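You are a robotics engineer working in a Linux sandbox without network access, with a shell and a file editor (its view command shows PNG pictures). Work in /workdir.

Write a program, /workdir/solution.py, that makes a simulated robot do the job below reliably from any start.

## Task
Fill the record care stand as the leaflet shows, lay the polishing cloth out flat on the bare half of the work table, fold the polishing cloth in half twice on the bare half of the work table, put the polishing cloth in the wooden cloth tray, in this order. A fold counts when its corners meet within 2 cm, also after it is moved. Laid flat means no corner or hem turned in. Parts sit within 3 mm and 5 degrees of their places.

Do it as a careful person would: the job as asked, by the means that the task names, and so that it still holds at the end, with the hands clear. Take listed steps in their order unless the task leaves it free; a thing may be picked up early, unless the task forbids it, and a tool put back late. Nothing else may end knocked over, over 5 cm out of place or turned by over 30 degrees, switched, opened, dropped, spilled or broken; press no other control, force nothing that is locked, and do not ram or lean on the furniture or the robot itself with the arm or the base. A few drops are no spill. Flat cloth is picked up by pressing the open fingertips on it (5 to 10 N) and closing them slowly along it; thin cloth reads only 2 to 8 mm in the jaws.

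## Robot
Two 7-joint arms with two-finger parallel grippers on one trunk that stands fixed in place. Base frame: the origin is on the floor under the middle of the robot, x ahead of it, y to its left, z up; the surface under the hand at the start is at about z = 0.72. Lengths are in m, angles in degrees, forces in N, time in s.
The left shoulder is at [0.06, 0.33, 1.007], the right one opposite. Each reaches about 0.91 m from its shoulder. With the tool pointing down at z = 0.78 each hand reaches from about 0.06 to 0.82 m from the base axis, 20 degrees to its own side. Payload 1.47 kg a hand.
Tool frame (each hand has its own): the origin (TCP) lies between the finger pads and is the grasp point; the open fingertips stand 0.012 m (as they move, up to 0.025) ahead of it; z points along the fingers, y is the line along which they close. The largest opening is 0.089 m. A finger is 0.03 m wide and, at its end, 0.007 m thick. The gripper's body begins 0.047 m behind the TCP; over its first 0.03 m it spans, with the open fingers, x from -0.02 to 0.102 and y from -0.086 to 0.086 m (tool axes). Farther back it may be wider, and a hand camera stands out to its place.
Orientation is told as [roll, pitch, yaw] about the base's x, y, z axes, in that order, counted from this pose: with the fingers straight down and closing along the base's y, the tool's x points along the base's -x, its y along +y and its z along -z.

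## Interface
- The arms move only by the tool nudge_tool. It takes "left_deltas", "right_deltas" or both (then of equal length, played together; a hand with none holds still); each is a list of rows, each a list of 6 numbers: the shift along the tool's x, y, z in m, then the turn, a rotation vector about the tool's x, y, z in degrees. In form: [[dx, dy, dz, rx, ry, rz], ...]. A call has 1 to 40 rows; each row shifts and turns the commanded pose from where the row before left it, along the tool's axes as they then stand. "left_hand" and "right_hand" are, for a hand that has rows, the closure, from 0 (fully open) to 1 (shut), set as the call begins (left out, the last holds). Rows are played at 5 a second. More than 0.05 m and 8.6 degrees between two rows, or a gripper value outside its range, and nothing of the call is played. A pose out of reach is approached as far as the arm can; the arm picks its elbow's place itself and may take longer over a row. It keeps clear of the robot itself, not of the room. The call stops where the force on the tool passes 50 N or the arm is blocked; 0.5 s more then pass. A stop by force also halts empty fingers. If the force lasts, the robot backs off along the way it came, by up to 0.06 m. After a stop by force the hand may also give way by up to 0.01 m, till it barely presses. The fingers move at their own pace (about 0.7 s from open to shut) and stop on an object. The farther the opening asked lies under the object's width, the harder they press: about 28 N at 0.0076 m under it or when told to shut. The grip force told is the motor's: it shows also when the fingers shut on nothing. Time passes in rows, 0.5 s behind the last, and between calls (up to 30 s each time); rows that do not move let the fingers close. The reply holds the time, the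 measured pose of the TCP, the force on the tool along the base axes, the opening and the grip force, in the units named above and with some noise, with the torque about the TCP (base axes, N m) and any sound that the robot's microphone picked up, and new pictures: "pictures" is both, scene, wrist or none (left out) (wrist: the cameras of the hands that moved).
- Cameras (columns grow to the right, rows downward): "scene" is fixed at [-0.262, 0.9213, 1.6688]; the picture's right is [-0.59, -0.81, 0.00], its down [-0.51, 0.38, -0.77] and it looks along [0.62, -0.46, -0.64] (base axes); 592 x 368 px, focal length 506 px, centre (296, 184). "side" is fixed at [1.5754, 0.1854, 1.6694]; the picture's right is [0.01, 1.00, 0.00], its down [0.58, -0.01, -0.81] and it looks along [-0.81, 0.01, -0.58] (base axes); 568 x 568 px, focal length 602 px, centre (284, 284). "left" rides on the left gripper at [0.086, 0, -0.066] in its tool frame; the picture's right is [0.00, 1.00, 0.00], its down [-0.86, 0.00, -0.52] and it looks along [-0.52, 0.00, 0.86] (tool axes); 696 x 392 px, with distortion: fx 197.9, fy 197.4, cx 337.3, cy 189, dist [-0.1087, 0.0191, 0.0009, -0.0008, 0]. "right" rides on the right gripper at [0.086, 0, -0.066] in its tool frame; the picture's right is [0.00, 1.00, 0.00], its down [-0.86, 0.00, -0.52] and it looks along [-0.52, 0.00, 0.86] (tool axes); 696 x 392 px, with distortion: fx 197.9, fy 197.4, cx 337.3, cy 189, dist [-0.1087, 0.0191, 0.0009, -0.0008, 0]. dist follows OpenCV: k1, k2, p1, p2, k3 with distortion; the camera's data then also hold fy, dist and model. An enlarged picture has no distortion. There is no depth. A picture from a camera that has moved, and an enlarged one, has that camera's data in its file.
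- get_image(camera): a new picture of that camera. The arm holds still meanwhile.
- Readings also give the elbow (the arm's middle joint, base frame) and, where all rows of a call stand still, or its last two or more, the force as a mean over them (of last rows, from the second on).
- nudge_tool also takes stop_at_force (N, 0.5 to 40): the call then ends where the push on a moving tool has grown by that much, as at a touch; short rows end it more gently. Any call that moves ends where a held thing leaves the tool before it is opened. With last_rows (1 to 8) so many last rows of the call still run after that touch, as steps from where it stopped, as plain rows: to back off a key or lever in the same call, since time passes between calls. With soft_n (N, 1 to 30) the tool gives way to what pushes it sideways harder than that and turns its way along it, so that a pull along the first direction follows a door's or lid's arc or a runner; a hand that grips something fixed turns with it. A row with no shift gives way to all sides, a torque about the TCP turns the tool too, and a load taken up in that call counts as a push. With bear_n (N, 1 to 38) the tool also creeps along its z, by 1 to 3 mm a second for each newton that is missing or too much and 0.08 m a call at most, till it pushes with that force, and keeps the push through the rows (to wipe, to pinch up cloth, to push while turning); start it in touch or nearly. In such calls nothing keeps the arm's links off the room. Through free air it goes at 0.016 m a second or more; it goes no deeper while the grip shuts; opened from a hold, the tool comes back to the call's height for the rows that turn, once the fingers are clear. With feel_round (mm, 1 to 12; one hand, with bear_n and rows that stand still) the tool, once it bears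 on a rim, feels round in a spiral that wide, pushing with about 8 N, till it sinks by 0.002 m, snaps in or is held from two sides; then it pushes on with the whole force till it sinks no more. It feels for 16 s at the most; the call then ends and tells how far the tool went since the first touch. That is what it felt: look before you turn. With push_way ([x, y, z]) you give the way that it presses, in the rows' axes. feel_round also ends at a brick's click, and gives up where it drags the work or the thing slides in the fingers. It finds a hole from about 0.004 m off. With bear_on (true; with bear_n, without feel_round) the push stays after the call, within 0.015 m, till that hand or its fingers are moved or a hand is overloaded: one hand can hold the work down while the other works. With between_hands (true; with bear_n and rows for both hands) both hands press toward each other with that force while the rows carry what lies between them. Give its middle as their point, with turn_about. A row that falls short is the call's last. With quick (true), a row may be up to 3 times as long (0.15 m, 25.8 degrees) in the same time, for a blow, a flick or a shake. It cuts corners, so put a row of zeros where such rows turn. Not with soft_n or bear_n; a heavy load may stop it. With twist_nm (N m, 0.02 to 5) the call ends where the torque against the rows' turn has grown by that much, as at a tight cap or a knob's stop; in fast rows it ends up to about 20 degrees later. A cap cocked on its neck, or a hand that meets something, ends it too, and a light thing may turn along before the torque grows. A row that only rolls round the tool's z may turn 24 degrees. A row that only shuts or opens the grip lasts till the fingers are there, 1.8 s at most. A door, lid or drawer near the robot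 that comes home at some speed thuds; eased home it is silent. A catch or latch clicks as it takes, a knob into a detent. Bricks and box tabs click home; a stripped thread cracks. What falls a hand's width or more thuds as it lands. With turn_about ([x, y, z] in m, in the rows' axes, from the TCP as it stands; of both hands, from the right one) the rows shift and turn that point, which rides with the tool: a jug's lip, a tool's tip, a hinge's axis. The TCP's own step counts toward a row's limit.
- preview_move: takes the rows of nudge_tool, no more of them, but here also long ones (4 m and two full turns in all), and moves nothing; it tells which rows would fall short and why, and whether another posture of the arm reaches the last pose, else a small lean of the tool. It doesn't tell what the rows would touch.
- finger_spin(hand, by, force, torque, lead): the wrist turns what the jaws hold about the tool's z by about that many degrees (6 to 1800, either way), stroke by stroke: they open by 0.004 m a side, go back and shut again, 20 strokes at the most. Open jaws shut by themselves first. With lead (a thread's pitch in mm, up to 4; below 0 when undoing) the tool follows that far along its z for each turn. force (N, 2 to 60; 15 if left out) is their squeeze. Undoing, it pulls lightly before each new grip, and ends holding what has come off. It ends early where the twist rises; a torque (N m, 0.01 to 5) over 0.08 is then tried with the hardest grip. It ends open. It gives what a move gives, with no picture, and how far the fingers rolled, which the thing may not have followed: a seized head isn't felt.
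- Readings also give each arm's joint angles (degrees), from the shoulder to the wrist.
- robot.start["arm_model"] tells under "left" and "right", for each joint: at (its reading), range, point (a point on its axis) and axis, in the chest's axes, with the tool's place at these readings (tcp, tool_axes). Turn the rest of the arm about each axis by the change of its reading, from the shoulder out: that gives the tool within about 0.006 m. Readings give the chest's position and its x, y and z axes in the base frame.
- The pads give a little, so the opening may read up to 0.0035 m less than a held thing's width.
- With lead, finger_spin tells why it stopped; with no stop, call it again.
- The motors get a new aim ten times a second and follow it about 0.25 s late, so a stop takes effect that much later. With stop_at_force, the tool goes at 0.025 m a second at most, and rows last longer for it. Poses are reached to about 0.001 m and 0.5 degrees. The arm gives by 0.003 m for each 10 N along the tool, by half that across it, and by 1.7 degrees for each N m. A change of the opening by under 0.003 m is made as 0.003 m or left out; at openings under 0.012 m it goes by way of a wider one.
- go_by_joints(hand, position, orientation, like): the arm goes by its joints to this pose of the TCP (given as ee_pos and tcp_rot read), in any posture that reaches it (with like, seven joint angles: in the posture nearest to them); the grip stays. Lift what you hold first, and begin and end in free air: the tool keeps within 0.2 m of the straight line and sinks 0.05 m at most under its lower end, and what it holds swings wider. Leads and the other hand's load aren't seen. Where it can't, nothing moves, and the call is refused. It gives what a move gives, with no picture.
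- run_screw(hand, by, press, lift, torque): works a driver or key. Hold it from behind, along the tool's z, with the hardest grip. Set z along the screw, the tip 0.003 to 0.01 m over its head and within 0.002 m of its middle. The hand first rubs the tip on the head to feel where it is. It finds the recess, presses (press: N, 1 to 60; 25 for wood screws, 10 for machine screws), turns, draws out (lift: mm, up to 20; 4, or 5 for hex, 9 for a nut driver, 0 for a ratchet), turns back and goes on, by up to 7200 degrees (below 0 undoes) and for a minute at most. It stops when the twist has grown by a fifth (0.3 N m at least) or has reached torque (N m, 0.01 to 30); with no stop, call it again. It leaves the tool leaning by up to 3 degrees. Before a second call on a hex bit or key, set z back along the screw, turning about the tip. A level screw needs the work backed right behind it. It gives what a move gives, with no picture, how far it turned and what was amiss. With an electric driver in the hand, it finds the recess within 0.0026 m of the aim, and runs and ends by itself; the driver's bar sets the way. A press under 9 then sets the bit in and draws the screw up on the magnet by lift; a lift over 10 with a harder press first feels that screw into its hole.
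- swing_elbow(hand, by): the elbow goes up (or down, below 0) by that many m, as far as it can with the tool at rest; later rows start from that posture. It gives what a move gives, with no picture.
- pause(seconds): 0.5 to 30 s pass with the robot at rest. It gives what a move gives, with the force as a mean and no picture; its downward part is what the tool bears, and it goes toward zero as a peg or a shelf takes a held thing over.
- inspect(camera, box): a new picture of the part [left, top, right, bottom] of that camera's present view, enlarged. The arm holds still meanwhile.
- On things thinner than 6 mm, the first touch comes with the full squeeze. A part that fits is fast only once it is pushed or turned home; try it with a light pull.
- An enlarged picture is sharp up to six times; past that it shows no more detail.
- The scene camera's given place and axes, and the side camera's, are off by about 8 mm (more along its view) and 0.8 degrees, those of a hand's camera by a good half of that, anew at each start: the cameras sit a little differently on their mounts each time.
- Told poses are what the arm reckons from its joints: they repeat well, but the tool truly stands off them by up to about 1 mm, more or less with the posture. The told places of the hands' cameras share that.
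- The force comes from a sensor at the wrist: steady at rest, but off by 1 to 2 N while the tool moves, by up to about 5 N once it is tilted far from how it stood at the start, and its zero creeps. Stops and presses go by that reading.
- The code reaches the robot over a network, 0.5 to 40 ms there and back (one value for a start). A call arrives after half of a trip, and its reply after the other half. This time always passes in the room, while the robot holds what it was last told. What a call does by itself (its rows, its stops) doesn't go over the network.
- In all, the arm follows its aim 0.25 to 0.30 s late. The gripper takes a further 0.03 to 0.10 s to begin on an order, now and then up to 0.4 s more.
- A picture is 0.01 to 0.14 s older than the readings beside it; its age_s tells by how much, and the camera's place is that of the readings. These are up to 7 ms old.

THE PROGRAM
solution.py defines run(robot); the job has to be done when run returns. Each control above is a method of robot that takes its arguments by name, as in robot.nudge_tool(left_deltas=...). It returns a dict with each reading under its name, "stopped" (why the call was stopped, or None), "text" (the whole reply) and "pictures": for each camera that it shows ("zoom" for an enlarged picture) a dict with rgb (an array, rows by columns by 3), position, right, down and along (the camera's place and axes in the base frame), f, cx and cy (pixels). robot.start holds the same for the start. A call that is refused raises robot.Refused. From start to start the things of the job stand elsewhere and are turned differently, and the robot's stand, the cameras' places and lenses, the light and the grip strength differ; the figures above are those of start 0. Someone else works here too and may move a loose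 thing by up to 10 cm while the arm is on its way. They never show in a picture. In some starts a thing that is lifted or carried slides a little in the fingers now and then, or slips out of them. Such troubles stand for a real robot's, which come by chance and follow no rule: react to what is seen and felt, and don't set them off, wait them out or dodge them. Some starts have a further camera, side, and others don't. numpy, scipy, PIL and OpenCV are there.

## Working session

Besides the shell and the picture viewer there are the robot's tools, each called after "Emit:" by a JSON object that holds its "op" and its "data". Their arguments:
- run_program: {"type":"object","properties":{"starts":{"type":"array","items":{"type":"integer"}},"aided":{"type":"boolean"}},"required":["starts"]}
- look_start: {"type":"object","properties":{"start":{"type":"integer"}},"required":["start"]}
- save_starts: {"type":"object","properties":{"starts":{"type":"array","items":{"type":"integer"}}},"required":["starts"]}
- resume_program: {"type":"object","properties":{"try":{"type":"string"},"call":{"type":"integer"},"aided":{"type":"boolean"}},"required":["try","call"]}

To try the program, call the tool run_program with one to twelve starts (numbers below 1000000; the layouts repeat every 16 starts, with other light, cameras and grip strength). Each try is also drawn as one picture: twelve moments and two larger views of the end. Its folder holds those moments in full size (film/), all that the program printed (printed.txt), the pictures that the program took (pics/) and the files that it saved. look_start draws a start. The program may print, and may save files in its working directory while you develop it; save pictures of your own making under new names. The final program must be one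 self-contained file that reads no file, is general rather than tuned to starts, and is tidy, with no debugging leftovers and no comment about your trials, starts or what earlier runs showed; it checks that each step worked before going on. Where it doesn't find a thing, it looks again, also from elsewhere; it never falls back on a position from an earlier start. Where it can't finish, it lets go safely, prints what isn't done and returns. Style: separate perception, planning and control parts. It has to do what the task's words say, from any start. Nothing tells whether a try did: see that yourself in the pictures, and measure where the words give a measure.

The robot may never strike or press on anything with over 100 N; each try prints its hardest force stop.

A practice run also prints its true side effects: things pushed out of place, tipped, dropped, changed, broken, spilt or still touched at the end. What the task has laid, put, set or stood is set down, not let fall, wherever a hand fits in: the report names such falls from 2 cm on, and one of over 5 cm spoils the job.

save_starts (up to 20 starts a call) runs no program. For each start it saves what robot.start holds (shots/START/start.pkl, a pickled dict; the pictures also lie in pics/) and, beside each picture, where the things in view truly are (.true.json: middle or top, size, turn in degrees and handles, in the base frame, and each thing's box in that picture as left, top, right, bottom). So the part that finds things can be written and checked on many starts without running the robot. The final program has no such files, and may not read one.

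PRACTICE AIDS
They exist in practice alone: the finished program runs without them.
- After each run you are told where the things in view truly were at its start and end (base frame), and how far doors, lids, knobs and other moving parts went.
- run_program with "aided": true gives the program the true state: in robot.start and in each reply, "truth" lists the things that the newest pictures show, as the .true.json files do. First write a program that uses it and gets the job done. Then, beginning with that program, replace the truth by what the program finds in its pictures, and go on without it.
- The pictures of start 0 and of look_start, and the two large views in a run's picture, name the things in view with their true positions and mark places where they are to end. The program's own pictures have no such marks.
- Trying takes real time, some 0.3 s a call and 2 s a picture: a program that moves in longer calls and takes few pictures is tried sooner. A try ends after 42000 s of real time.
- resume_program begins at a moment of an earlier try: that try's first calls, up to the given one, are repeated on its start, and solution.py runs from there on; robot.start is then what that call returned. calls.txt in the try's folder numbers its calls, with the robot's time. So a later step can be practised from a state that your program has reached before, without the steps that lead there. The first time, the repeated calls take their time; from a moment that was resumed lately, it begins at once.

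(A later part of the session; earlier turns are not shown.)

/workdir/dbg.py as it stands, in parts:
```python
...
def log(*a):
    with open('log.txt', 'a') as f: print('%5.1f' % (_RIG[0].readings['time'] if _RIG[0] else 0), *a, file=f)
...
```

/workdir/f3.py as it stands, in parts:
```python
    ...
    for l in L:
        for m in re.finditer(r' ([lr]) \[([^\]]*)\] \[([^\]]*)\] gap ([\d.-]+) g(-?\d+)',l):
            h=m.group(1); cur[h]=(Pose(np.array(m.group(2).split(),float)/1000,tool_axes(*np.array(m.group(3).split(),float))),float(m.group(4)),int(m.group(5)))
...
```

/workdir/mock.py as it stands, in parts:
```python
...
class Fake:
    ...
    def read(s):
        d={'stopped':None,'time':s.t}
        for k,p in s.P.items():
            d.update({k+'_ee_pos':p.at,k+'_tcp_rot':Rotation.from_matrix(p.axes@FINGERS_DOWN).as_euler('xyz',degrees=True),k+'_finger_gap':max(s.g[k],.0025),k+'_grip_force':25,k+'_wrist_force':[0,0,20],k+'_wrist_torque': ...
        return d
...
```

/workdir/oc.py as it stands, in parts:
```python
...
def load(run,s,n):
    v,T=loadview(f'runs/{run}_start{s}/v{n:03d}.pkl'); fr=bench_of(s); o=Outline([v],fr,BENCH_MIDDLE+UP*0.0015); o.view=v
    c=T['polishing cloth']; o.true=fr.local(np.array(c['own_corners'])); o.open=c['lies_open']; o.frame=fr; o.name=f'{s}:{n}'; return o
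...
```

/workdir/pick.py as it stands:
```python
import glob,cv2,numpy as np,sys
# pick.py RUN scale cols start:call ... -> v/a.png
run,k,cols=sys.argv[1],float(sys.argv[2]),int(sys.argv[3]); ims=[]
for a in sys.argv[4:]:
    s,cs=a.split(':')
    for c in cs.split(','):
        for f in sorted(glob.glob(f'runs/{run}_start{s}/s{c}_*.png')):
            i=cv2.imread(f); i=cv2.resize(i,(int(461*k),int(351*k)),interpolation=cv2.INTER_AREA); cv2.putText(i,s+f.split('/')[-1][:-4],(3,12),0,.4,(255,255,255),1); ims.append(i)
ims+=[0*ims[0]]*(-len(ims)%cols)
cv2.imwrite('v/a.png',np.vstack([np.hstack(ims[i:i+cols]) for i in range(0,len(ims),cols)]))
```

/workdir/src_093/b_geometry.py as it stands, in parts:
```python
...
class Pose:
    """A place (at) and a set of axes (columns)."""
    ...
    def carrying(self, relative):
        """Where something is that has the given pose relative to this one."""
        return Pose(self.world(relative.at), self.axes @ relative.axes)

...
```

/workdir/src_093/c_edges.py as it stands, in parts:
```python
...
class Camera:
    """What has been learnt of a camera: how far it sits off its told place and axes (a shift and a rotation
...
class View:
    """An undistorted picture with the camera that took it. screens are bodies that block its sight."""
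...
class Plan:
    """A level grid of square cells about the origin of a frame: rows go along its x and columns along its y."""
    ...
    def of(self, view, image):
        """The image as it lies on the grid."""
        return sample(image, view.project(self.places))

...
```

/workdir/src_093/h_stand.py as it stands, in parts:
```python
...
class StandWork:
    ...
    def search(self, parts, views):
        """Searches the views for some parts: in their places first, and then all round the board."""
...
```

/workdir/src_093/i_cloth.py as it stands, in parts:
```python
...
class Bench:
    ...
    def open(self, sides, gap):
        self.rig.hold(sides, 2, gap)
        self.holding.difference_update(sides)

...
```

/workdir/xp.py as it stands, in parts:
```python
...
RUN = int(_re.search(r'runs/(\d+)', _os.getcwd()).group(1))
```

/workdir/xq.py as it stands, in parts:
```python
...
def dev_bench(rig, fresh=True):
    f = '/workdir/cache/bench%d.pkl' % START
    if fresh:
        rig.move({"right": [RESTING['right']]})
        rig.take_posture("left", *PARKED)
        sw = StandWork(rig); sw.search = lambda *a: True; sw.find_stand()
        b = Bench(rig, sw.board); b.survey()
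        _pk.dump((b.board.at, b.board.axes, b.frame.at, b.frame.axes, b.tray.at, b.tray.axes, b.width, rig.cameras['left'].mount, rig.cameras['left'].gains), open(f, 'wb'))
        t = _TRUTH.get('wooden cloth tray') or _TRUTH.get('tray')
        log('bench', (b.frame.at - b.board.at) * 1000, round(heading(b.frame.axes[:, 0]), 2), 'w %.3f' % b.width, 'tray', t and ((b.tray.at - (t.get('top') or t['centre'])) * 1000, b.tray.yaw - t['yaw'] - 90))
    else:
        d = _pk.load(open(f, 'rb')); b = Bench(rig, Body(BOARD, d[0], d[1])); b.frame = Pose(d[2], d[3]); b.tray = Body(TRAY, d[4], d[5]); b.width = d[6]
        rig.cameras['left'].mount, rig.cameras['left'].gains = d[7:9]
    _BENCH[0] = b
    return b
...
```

```bash
cd /workdir && python f2.py 093; python f3.py 093
```

```text
093_start13 shear far -3 near -4 offL 0.6 offR -2.1 gapL 4.4 g8 gapR 3.9  LEN 245 => lag vs far-inner: fo 18 ni 6 no 3 dy [0. 6. 6.] z [ 1.  1. 14. 12.] top 19 MEET  21
093_start18 shear far -3 near -3 offL 3.5 offR 1.9 gapL 2.8 g28 gapR 2.4  LEN 245 => lag vs far-inner: fo 19 ni 0 no -1 dy [1. 4. 5.] z [1. 1. 3. 2.] top 19 MEET  20
093_start25 shear far 3 near 5 offL 4.3 offR 1.0 gapL 5.3 g5 gapR 3.5  LEN 233 => lag vs far-inner: fo -2 ni 0 no 6 dy [ -1.   4. -29.] z [1. 1. 4. 2.] top 36 MEET  33
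093_start29 shear far -8 near -8 offL 3.2 offR -2.7 gapL 4.1 g9 gapR 3.2  LEN 242 => lag vs far-inner: fo 16 ni 9 no 5 dy [-1. 10. 11.] z [0. 1. 2. 1.] top 18 MEET  16
093_start3 shear far -1 near -1 offL 4.2 offR 0.1 gapL 11.5 g27 gapR 3.2  LEN 240 => lag vs far-inner: fo 17 ni 0 no 0 dy [2. 5. 5.] z [1. 1. 2. 1.] top 16 MEET  17
093_start30 shear far 1 near -1 offL 2.9 offR -0.3 gapL 4.0 g27 gapR 4.4  LEN 242 => lag vs far-inner: fo -1 ni 1 no -1 dy [4. 1. 1.] z [1. 5. 7. 5.] top 13 MEET  7
093_start32 shear far -9 near -8 offL 2.2 offR 1.3 gapL 3.9 g5 gapR 3.3  LEN 246 => lag vs far-inner: fo 19 ni 14 no 12 dy [-2.  6.  9.] z [1. 1. 3. 3.] top 18 MEET  19
093_start4 shear far 6 near 11 offL 1.2 offR -2.2 gapL 3.3 g12 gapR 4.4  LEN 237 => lag vs far-inner: fo -5 ni -12 no 6 dy [ -1.  -7. -17.] z [1. 1. 4. 4.] top 19 MEET  21
093_start5 shear far -9 near -3 offL 5.9 offR 2.4 gapL 3.7 g5 gapR 3.7  LEN 242 => lag vs far-inner: fo 17 ni 1 no 0 dy [-2. -1.  0.] z [1. 1. 4. 3.] top 16 MEET  18
093_start6 shear far 2 near 4 offL 5.1 offR 1.6 gapL 6.8 g13 gapR 2.7  LEN 235 => lag vs far-inner: fo -2 ni -1 no -1 dy [2. 4. 1.] z [1. 2. 4. 3.] top 11 MEET  4
093_start8 shear far -3 near -7 offL 1.3 offR -2.7 gapL 3.2 g6 gapR 4.1  LEN 260 offL 2.4 offR 2.2 gapL 13.6 g28 gapR 4.1  LEN 235 => lag vs far-inner: fo 19 ni 17 no 32 dy [ 9. 11. 28.] z [ 1.  1.  6. 11.] top 22 MEET  43
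093_start13 edge 0.32 cmd L 0.3 R -0.9 end L 1.9 R 2.8 seen-true -1.2 | pinch off outer 2.9 inner -7.1 len outer 229 inner 243 gap 4.4  LEN 245
093_start18 edge 0.42 cmd L -0.3 R 0.5 end L 2.5 R 5.3 seen-true 1.0 | pinch off outer 3.4 inner -3.0 len outer 241 inner 256 gap 2.8  LEN 245
093_start25 edge 0.37 cmd L -0.4 R -1.0 end L 2.7 R 3.2 seen-true 1.6 | pinch off outer -5.8 inner 0.2 len outer 232 inner 240 gap 5.3  LEN 233
093_start29 edge 0.32 cmd L 1.1 R -1.2 end L 3.8 R 2.7 seen-true -0.6 | pinch off outer 10.4 inner -5.1 len outer 228 inner 250 gap 4.1  LEN 242
093_start3 edge 0.47 cmd L -0.3 R -0.3 end L 3.5 R 4.3 seen-true 0.6 | pinch off outer 3.1 inner -2.8 len outer 245 inner 255 gap 11.5  LEN 240
093_start30 edge 0.32 cmd L 0.3 R 0.4 end L 3.2 R 2.5 seen-true -0.2 | pinch off outer -2.7 inner -2.1 len outer 242 inner 243 gap 4.0  LEN 242
093_start32 edge 0.37 cmd L -0.1 R 0.4 end L 2.2 R 4.4 seen-true 0.1 | pinch off outer 2.9 inner -7.0 len outer 243 inner 255 gap 3.9  LEN 246
093_start4 edge 0.42 cmd L 0.2 R -0.3 end L 3.1 R 4.8 seen-true -1.9 | pinch off outer -8.4 inner 3.4 len outer 220 inner 241 gap 3.3  LEN 237
093_start5 edge 0.32 cmd L -0.1 R 0.1 end L 3.6 R 4.1 seen-true 2.3 | pinch off outer 12.2 inner -2.3 len outer 222 inner 249 gap 3.7  LEN 242
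093_start6 edge 0.47 cmd L -0.1 R -0.8 end L 3.4 R 3.2 seen-true 1.7 | pinch off outer -6.0 inner -2.4 len outer 239 inner 242 gap 6.8  LEN 235
093_start8 edge 0.37 cmd L 0.2 R -1.3 end L 3.3 R 3.2 seen-true -1.9 | pinch off outer -1.3 inner -5.3 len outer 243 inner 266 gap 3.2  LEN 260
093_start8 edge 0.37 cmd L 0.1 R -1.3 end L 4.3 R 3.2 seen-true -1.9 | pinch off outer -4.0 inner -3.1 len outer 237 inner 253 gap 13.6  LEN 235
```

```bash
cd /workdir && for s in 25 4; do echo == $s; grep -n -E "SEEN|TRUE|^ *[0-9.]+ >|SETBACK|GAPS|TENT" runs/093_start$s/log.txt | sed -n '/lift_by_near/,$p' | cut -c1-260; done
```

```text
== 25
316:398.4 > lift_by_near_hem
327:418.7   GAPS hem [(2.4, 5), (2.4, 5)] 
349:457.5   SEEN f0 area 1.00 [181.4   0.6] 0.4 sides [-3. -2. -4. -2.] [2. 6. 6. 2.] corners [ 1. 17. -1.  5.] faults [ 4.1 17.4  3.6  4.9] hem (0, 276) ['lift']
350:457.5   TRUE [[26, -160, 2], [26, 154, 1], [338, 159, 1], [322, -134, 1]] open 1.0 top 9 sides [297. 314. 312. 293.] MEET 447
351:457.5 > smooth
367:482.1   GAPS corners [(0.0, 16), (0.0, 16)] 
373:491.8   SEEN f0 area 1.00 [176.   -2.1] -0.8 sides [-2. -2. -3. -5.] [2. 0. 2. 2.] corners [ 2. 14. -2.  5.] faults [ 2.3 14.3  4.1  5.2] hem (-1, 273) ['lift', 'smooth']
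374:491.8   TRUE [[16, -158, 1], [22, 153, 1], [335, 157, 1], [316, -144, 1]] open 0.99 top 6 sides [300. 311. 313. 302.] MEET 449
375:491.8 > wipe
387:515.2   SEEN f0 area 1.01 [176.8  -2.2] -0.8 sides [-3. -2. -5. -5.] [2. 1. 1. 1.] corners [ 1. 13. -2.  5.] faults [ 2.6 12.6  4.   5.3] hem (-1, 274) ['lift', 'smooth', 'wipe']
388:515.2   TRUE [[17, -159, 1], [23, 154, 1], [336, 156, 1], [318, -146, 1]] open 0.98 top 5 sides [301. 313. 313. 303.] MEET 449
389:515.2 > swing_round
413:552.6   GAPS hem [(2.4, 4), (2.0, 19)] 
417:558.7   GAPS top [(2.4, 4), (2.0, 19)] 
419:558.7   TRUE [[247, 154, 261], [276, 141, 24], [280, -164, 39], [273, -131, 241]] open 0.13 top 290 sides [287. 239. 305. 205.] MEET 389
441:600.0   SEEN f0 area 1.02 [175.6  -9.5] -3.1 sides [-4. -2. -4. -4.] [1. 1. 0. 3.] corners [ 5.  1.  5. -1.] faults [4.7 3.1 4.8 2.9] hem (-2, 276) ['lift', 'smooth', 'wipe', 'swing']
442:600.0   TRUE [[25, 155, 1], [338, 135, 1], [327, -176, 1], [14, -158, 1]] open 1.0 top 9 sides [313. 314. 311. 314.] MEET 447
443:600.0 > fold_first
465:636.5   SEEN f1 area 0.51 [97.  0.] -0.4 sides [-3. -3. -3. -4.] [ 2. -2.  3. -1.] corners [ 2. -1.  1.  2.] excess [2.6 5.3]
466:636.5   TRUE [[21, 159, 2], [21, 155, 1], [18, -160, 1], [22, -156, 2]] open 0.5 top 10 sides [315.   4. 315.   6.] MEET 319
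467:636.5 > shift
476:655.7   SEEN f1 area 0.48 [168.9 -32.9] -77.5 sides [ -3.  -3. -10.  -2.] [10. 15.  8.  5.] corners [13. 18.  5.  6.] excess [ 1.8 -6.4]
477:655.7   TRUE [[306, 73, 2], [302, 72, 1], [-2, -5, 1], [4, -7, 2]] open 0.5 top 17 sides [312.   4. 313.   7.] MEET 317
478:655.7 > straighten
487:670.6   SEEN f1 area 0.50 [192.8 -29.5] -77.3 sides [-2. -3. -3. -7.] [3. 1. 4. 1.] corners [3. 1. 3. 4.] excess [-1.   6.4]
488:670.6   TRUE [[333, 78, 2], [329, 77, 1], [20, 9, 1], [25, 6, 2]] open 0.52 top 11 sides [316.   4. 316.   6.] MEET 321
489:670.6 > shift
498:686.6   SEEN f1 area 0.50 [178.9 -40. ] -88.3 sides [-3. -2. -4. -3.] [2. 3. 3. 3.] corners [4. 4. 4. 6.] excess [ 2.  -2.2]
499:686.6   TRUE [[332, 38, 2], [329, 38, 1], [17, 30, 1], [22, 26, 2]] open 0.49 top 11 sides [310.   3. 312.   6.] MEET 315
500:686.6 > fold_second
513:709.0   GAPS ridge [(46.4, 0), (4.0, 6)] 
516:711.0   TENT LEN 299 line [178.9 -40.    0. ]
517:711.0   TRUE [[329, 26, 2], [326, 26, 1], [21, 16, 1], [27, 12, 2]] open 0.48 top 36 sides [302.   3. 305.   7.] MEET 308
529:725.0   GAPS pinched [(5.3, 5), (3.5, 6)] LEN 233
531:725.0   TRUE [[301, 40, 2], [299, 38, 1], [59, 36, 1], [69, 32, 2]] open 0.39 top 36 sides [232.   3. 240.  11.] MEET 242
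540:747.5   SEEN f2 area 0.24 [100.4 -81.7] -0.9 sides [-2. -1. -2. -2.] [4. 5. 2. 5.] corners [2. 8. 4. 5.] excess [ 1.2 -3.4]
541:747.5   TRUE [[25, -6, 1], [27, -5, 1], [27, -1, 2], [33, -34, 4]] open 0.26 top 36 sides [29.  2.  4. 33.] MEET 33
543:747.5 > settle
554:762.6   GAPS taken [(0.0, 16), (0.9, 21)] 
556:762.6   TRUE [[29, -7, 1], [31, -7, 1], [32, -2, 3], [39, -35, 4]] open 0.24 top 36 sides [30.  2.  5. 34.] MEET 34
559:765.8 < SETBACK settle the fingers haven't taken the crease
566:776.1   SEEN f2 area 0.25 [ 93.6 -80. ] -1.7 sides [-1. -2. -1. -2.] [4. 4. 2. 4.] corners [2. 7. 4. 5.] excess [-2.1 -1.5]
567:776.1   TRUE [[18, -3, 1], [20, -2, 1], [21, 2, 3], [27, -31, 4]] open 0.26 top 36 sides [29.  2.  5. 33.] MEET 33
569:776.1 > shift
578:795.5   SEEN f2 area 0.25 [129.1 -97.3] -85.9 sides [-1. -3. -1. -4.] [4. 3. 2. 3.] corners [1. 6. 3. 5.] excess [-2.   2.1]
579:795.5   TRUE [[200, -18, 1], [201, -20, 1], [205, -20, 2], [174, -28, 4]] open 0.26 top 36 sides [28.  2.  4. 32.] MEET 32
581:795.5 > put_away
592:812.5   GAPS taken [(0.0, 18), (2.0, 22)] 
594:812.5   TRUE [[199, -20, 1], [200, -22, 1], [202, -21, 2], [173, -38, 4]] open 0.25 top 35 sides [32.  2.  2. 34.] MEET 34
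600:827.2   SEEN f2 area 0.26 [ 129.2 -311. ] -82.8 sides [ -3.  -2. -10.  -1.] [-1.  4. -2.  2.] corners [-1.  8. -3.  3.] excess [ 8.8 -2.2]
601:827.2   TRUE [[195, -224, 6], [195, -226, 7], [195, -225, 7], [168, -252, 8]] open 0.26 top 40 sides [39.  2.  1. 38.] MEET 39
== 4
230:301.7 > lift_by_near_hem
243:319.7   GAPS hem [(1.9, 11), (2.2, 7)] 
266:360.2   SEEN f0 area 1.00 [182.2   0.7] 0.9 sides [-4. -3. -6. -2.] [ 1. 10. 10.  2.] corners [ 2. 22.  5.  4.] faults [ 4.  21.7  4.7  4.4] hem (1, 278) ['lift']
267:360.2   TRUE [[29, -161, 1], [27, 154, 2], [339, 156, 1], [310, -123, 1]] open 0.99 top 12 sides [283. 315. 312. 281.] MEET 443
268:360.2 > swing_round
288:398.0   GAPS hem [(2.2, 3), (1.9, 28)] 
292:404.4   GAPS top [(2.2, 3), (1.9, 28)] 
294:404.4   TRUE [[257, 145, 245], [260, 118, 21], [285, -160, 40], [277, -134, 245]] open 0.11 top 291 sides [280. 226. 280. 207.] MEET 369
316:445.4   SEEN f0 area 1.01 [173.9 -19.8] -2.9 sides [-4. -3. -5. -4.] [4. 3. 1. 5.] corners [ 7.  2.  8. -2.] faults [6.8 4.  7.6 3.2] hem (-2, 273) ['lift', 'swing']
317:445.4   TRUE [[24, 147, 1], [339, 122, 2], [324, -183, 1], [11, -163, 1]] open 1.0 top 10 sides [310. 316. 305. 314.] MEET 447
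318:445.4 > fold_first
340:481.4   SEEN f1 area 0.51 [94.2  0.9] -0.4 sides [-3. -3. -4. -5.] [2. 1. 4. 1.] corners [4. 1. 2. 3.] excess [1.7 5.4]
341:481.4   TRUE [[20, 162, 2], [21, 156, 1], [18, -158, 1], [18, -147, 2]] open 0.52 top 14 sides [309.   6. 314.  11.] MEET 320
342:481.4 > shift
351:500.8   SEEN f1 area 0.50 [176.5 -40.8] -87.2 sides [-3. -4. -3. -4.] [2. 1. 4. 0.] corners [3. 2. 3. 3.] excess [0.7 4.2]
352:500.8   TRUE [[332, 44, 2], [326, 43, 1], [14, 26, 1], [25, 27, 2]] open 0.51 top 14 sides [307.   6. 312.  11.] MEET 318
353:500.8 > fold_second
368:524.6   GAPS ridge [(45.9, 0), (4.8, 5)] 
371:526.6   TENT LEN 298 line [176.5 -40.8   0. ]
372:526.6   TRUE [[328, 31, 2], [322, 30, 1], [20, 10, 1], [31, 12, 2]] open 0.47 top 34 sides [298.   6. 303.  11.] MEET 309
384:544.6   GAPS pinched [(3.3, 12), (4.4, 4)] LEN 237
386:544.6   TRUE [[293, 51, 2], [292, 46, 1], [52, 27, 1], [74, 32, 1]] open 0.39 top 33 sides [220.   5. 241.  23.] MEET 242
395:568.2   SEEN f2 area 0.25 [103.7 -77.7] -3.4 sides [-4. -3. -3. -3.] [ 1.  3. -1.  5.] corners [4. 5. 5. 6.] excess [ 4.5 -4. ]
396:568.2   TRUE [[35, 4, 1], [40, 5, 1], [28, -2, 4], [46, -12, 4]] open 0.26 top 19 sides [20.  5. 14. 21.] MEET 21
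398:568.2 > settle
409:583.7   GAPS taken [(0.0, 21), (3.0, 28)] 
411:583.7   TRUE [[41, 3, 1], [46, 4, 2], [34, -3, 4], [60, -4, 4]] open 0.25 top 27 sides [20.  5. 14. 26.] MEET 26
417:595.3   SEEN f2 area 0.26 [201.9 -77.2] -1.8 sides [-4. -4. -8. -4.] [-0.  2. -0.  4.] corners [ 4.  3. 11.  5.] excess [4.2 0.7]
418:595.3   TRUE [[132, 4, 1], [137, 5, 2], [125, -2, 4], [151, -1, 4]] open 0.25 top 27 sides [20.  5. 14. 26.] MEET 26
420:595.3 > shift
429:614.7   SEEN f2 area 0.25 [161.2 -92.2] -89.7 sides [-4. -3. -5. -3.] [0. 2. 3. 4.] corners [3. 3. 8. 6.] excess [4.2 1.8]
430:614.7   TRUE [[241, -17, 1], [242, -22, 2], [234, -11, 4], [238, -38, 3]] open 0.26 top 28 sides [21.  5. 14. 27.] MEET 27
432:614.7 > put_away
443:631.1   GAPS taken [(0.0, 22), (3.3, 28)] 
445:631.1   TRUE [[241, -24, 1], [242, -29, 1], [234, -18, 4], [238, -44, 3]] open 0.25 top 30 sides [20.  5. 14. 26.] MEET 26
451:645.9   SEEN f2 area 0.26 [ 155.7 -312.2] -90.9 sides [-3. -4. -6. -4.] [-1.  1.  3.  3.] corners [4. 3. 7. 4.] excess [4.2 3.2]
452:645.9   TRUE [[239, -242, 6], [239, -245, 7], [232, -234, 9], [235, -257, 8]] open 0.26 top 32 sides [16.  3. 13. 23.] MEET 23
```

```bash
cd /workdir && python pick.py 093 1.0 4 '25:243,263,274,322,342,350,358,366,391,399,410,418'
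```

```text
(no output)
```

View /workdir/v/a.png

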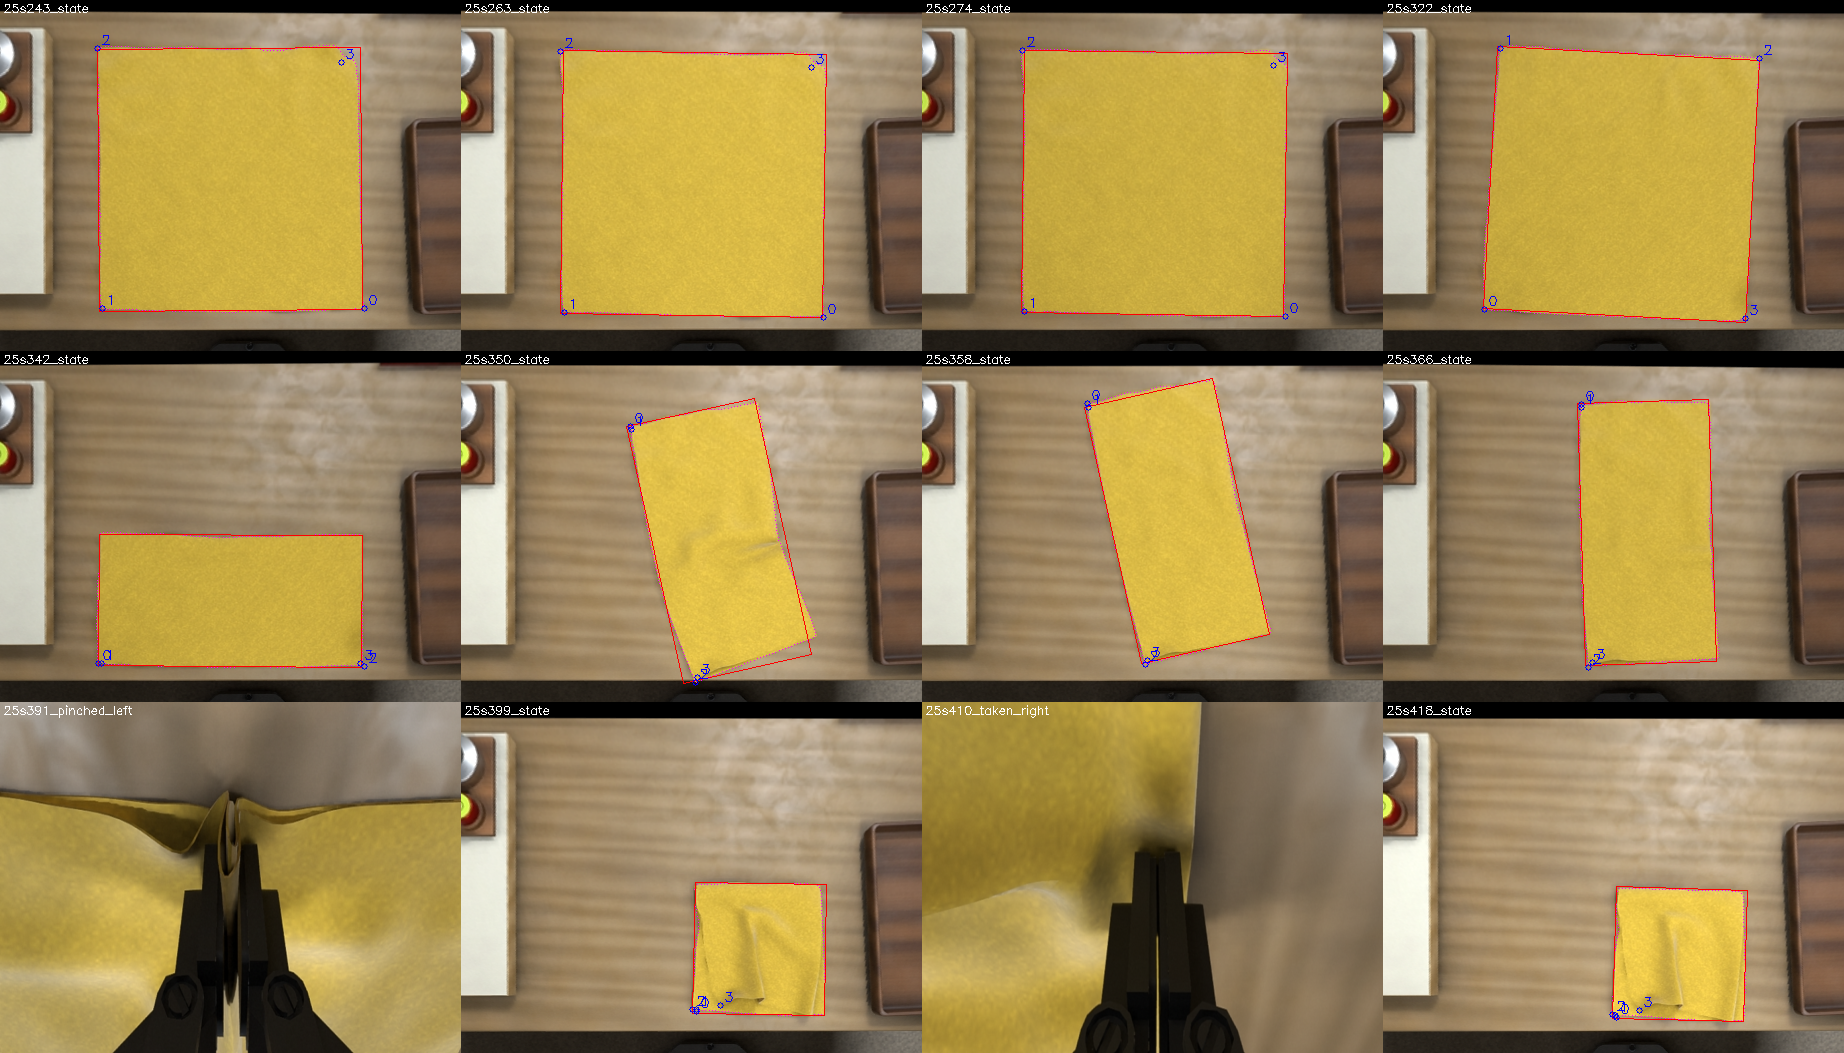

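```bash
cd /workdir && cat > pk.py <<'E'
import glob,cv2,numpy as np,sys,re,ast,pickle
from lib import *
# raw zoom of packets after fold 2: pk.py RUN.. 
ims=[]
for d in sorted(sum([glob.glob('runs/'+p+'*') for p in sys.argv[3:]],[])):
    try: L=open(d+'/log.txt').read().split('\n')
    except: continue
    last=None
    for i,l in enumerate(L):
        m=re.search(r'#(\d+) look left',l)
        if m: last=int(m.group(1))
        if 'SEEN f2' in l:
            f=glob.glob(d+'/s%03d_state.png'%last)
            if not f: continue
            c=np.array(re.search(r'\[([^\]]*)\]',l).group(1).split(),float)
            meet=re.search(r'top (\d+).*MEET (\d+)',L[i+1])
            ims.append((d,last,c,meet.groups()))
k=float(sys.argv[1]); cols=int(sys.argv[2]); out=[]
for d,n,c,meet in ims:
    s=int(d.split('start')[1]); b=pickle.load(open('cache/bench%d.pkl'%s,'rb')); fr=Pose(b[2],b[3])
    p=pickle.load(open(d+'/v%03d.pkl'%n,'rb')); cam=Camera(); cam.mount,cam.gains=p[2],p[3]
    v=View(p[0],cam,[])
    pl=Plan(fr.carrying(Pose([c[0]/1000,c[1]/1000,0.006])),0.105,0.001/k)
    im=pl.of(v,v.rgb)[::-1,::-1,::-1].astype(np.uint8).copy()
    cv2.putText(im,'%s %d top%s m%s'%(d[5:].replace('_start',':'),n,*meet),(2,11),0,.38,(255,255,255),1); out.append(im)
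out+=[0*out[0]]*(-len(out)%cols)
cv2.imwrite('v/a.png',np.vstack([np.hstack(out[i:i+cols]) for i in range(0,len(out),cols)]))
E
python pk.py 1.1 8 093
```

```text
(no output)
```

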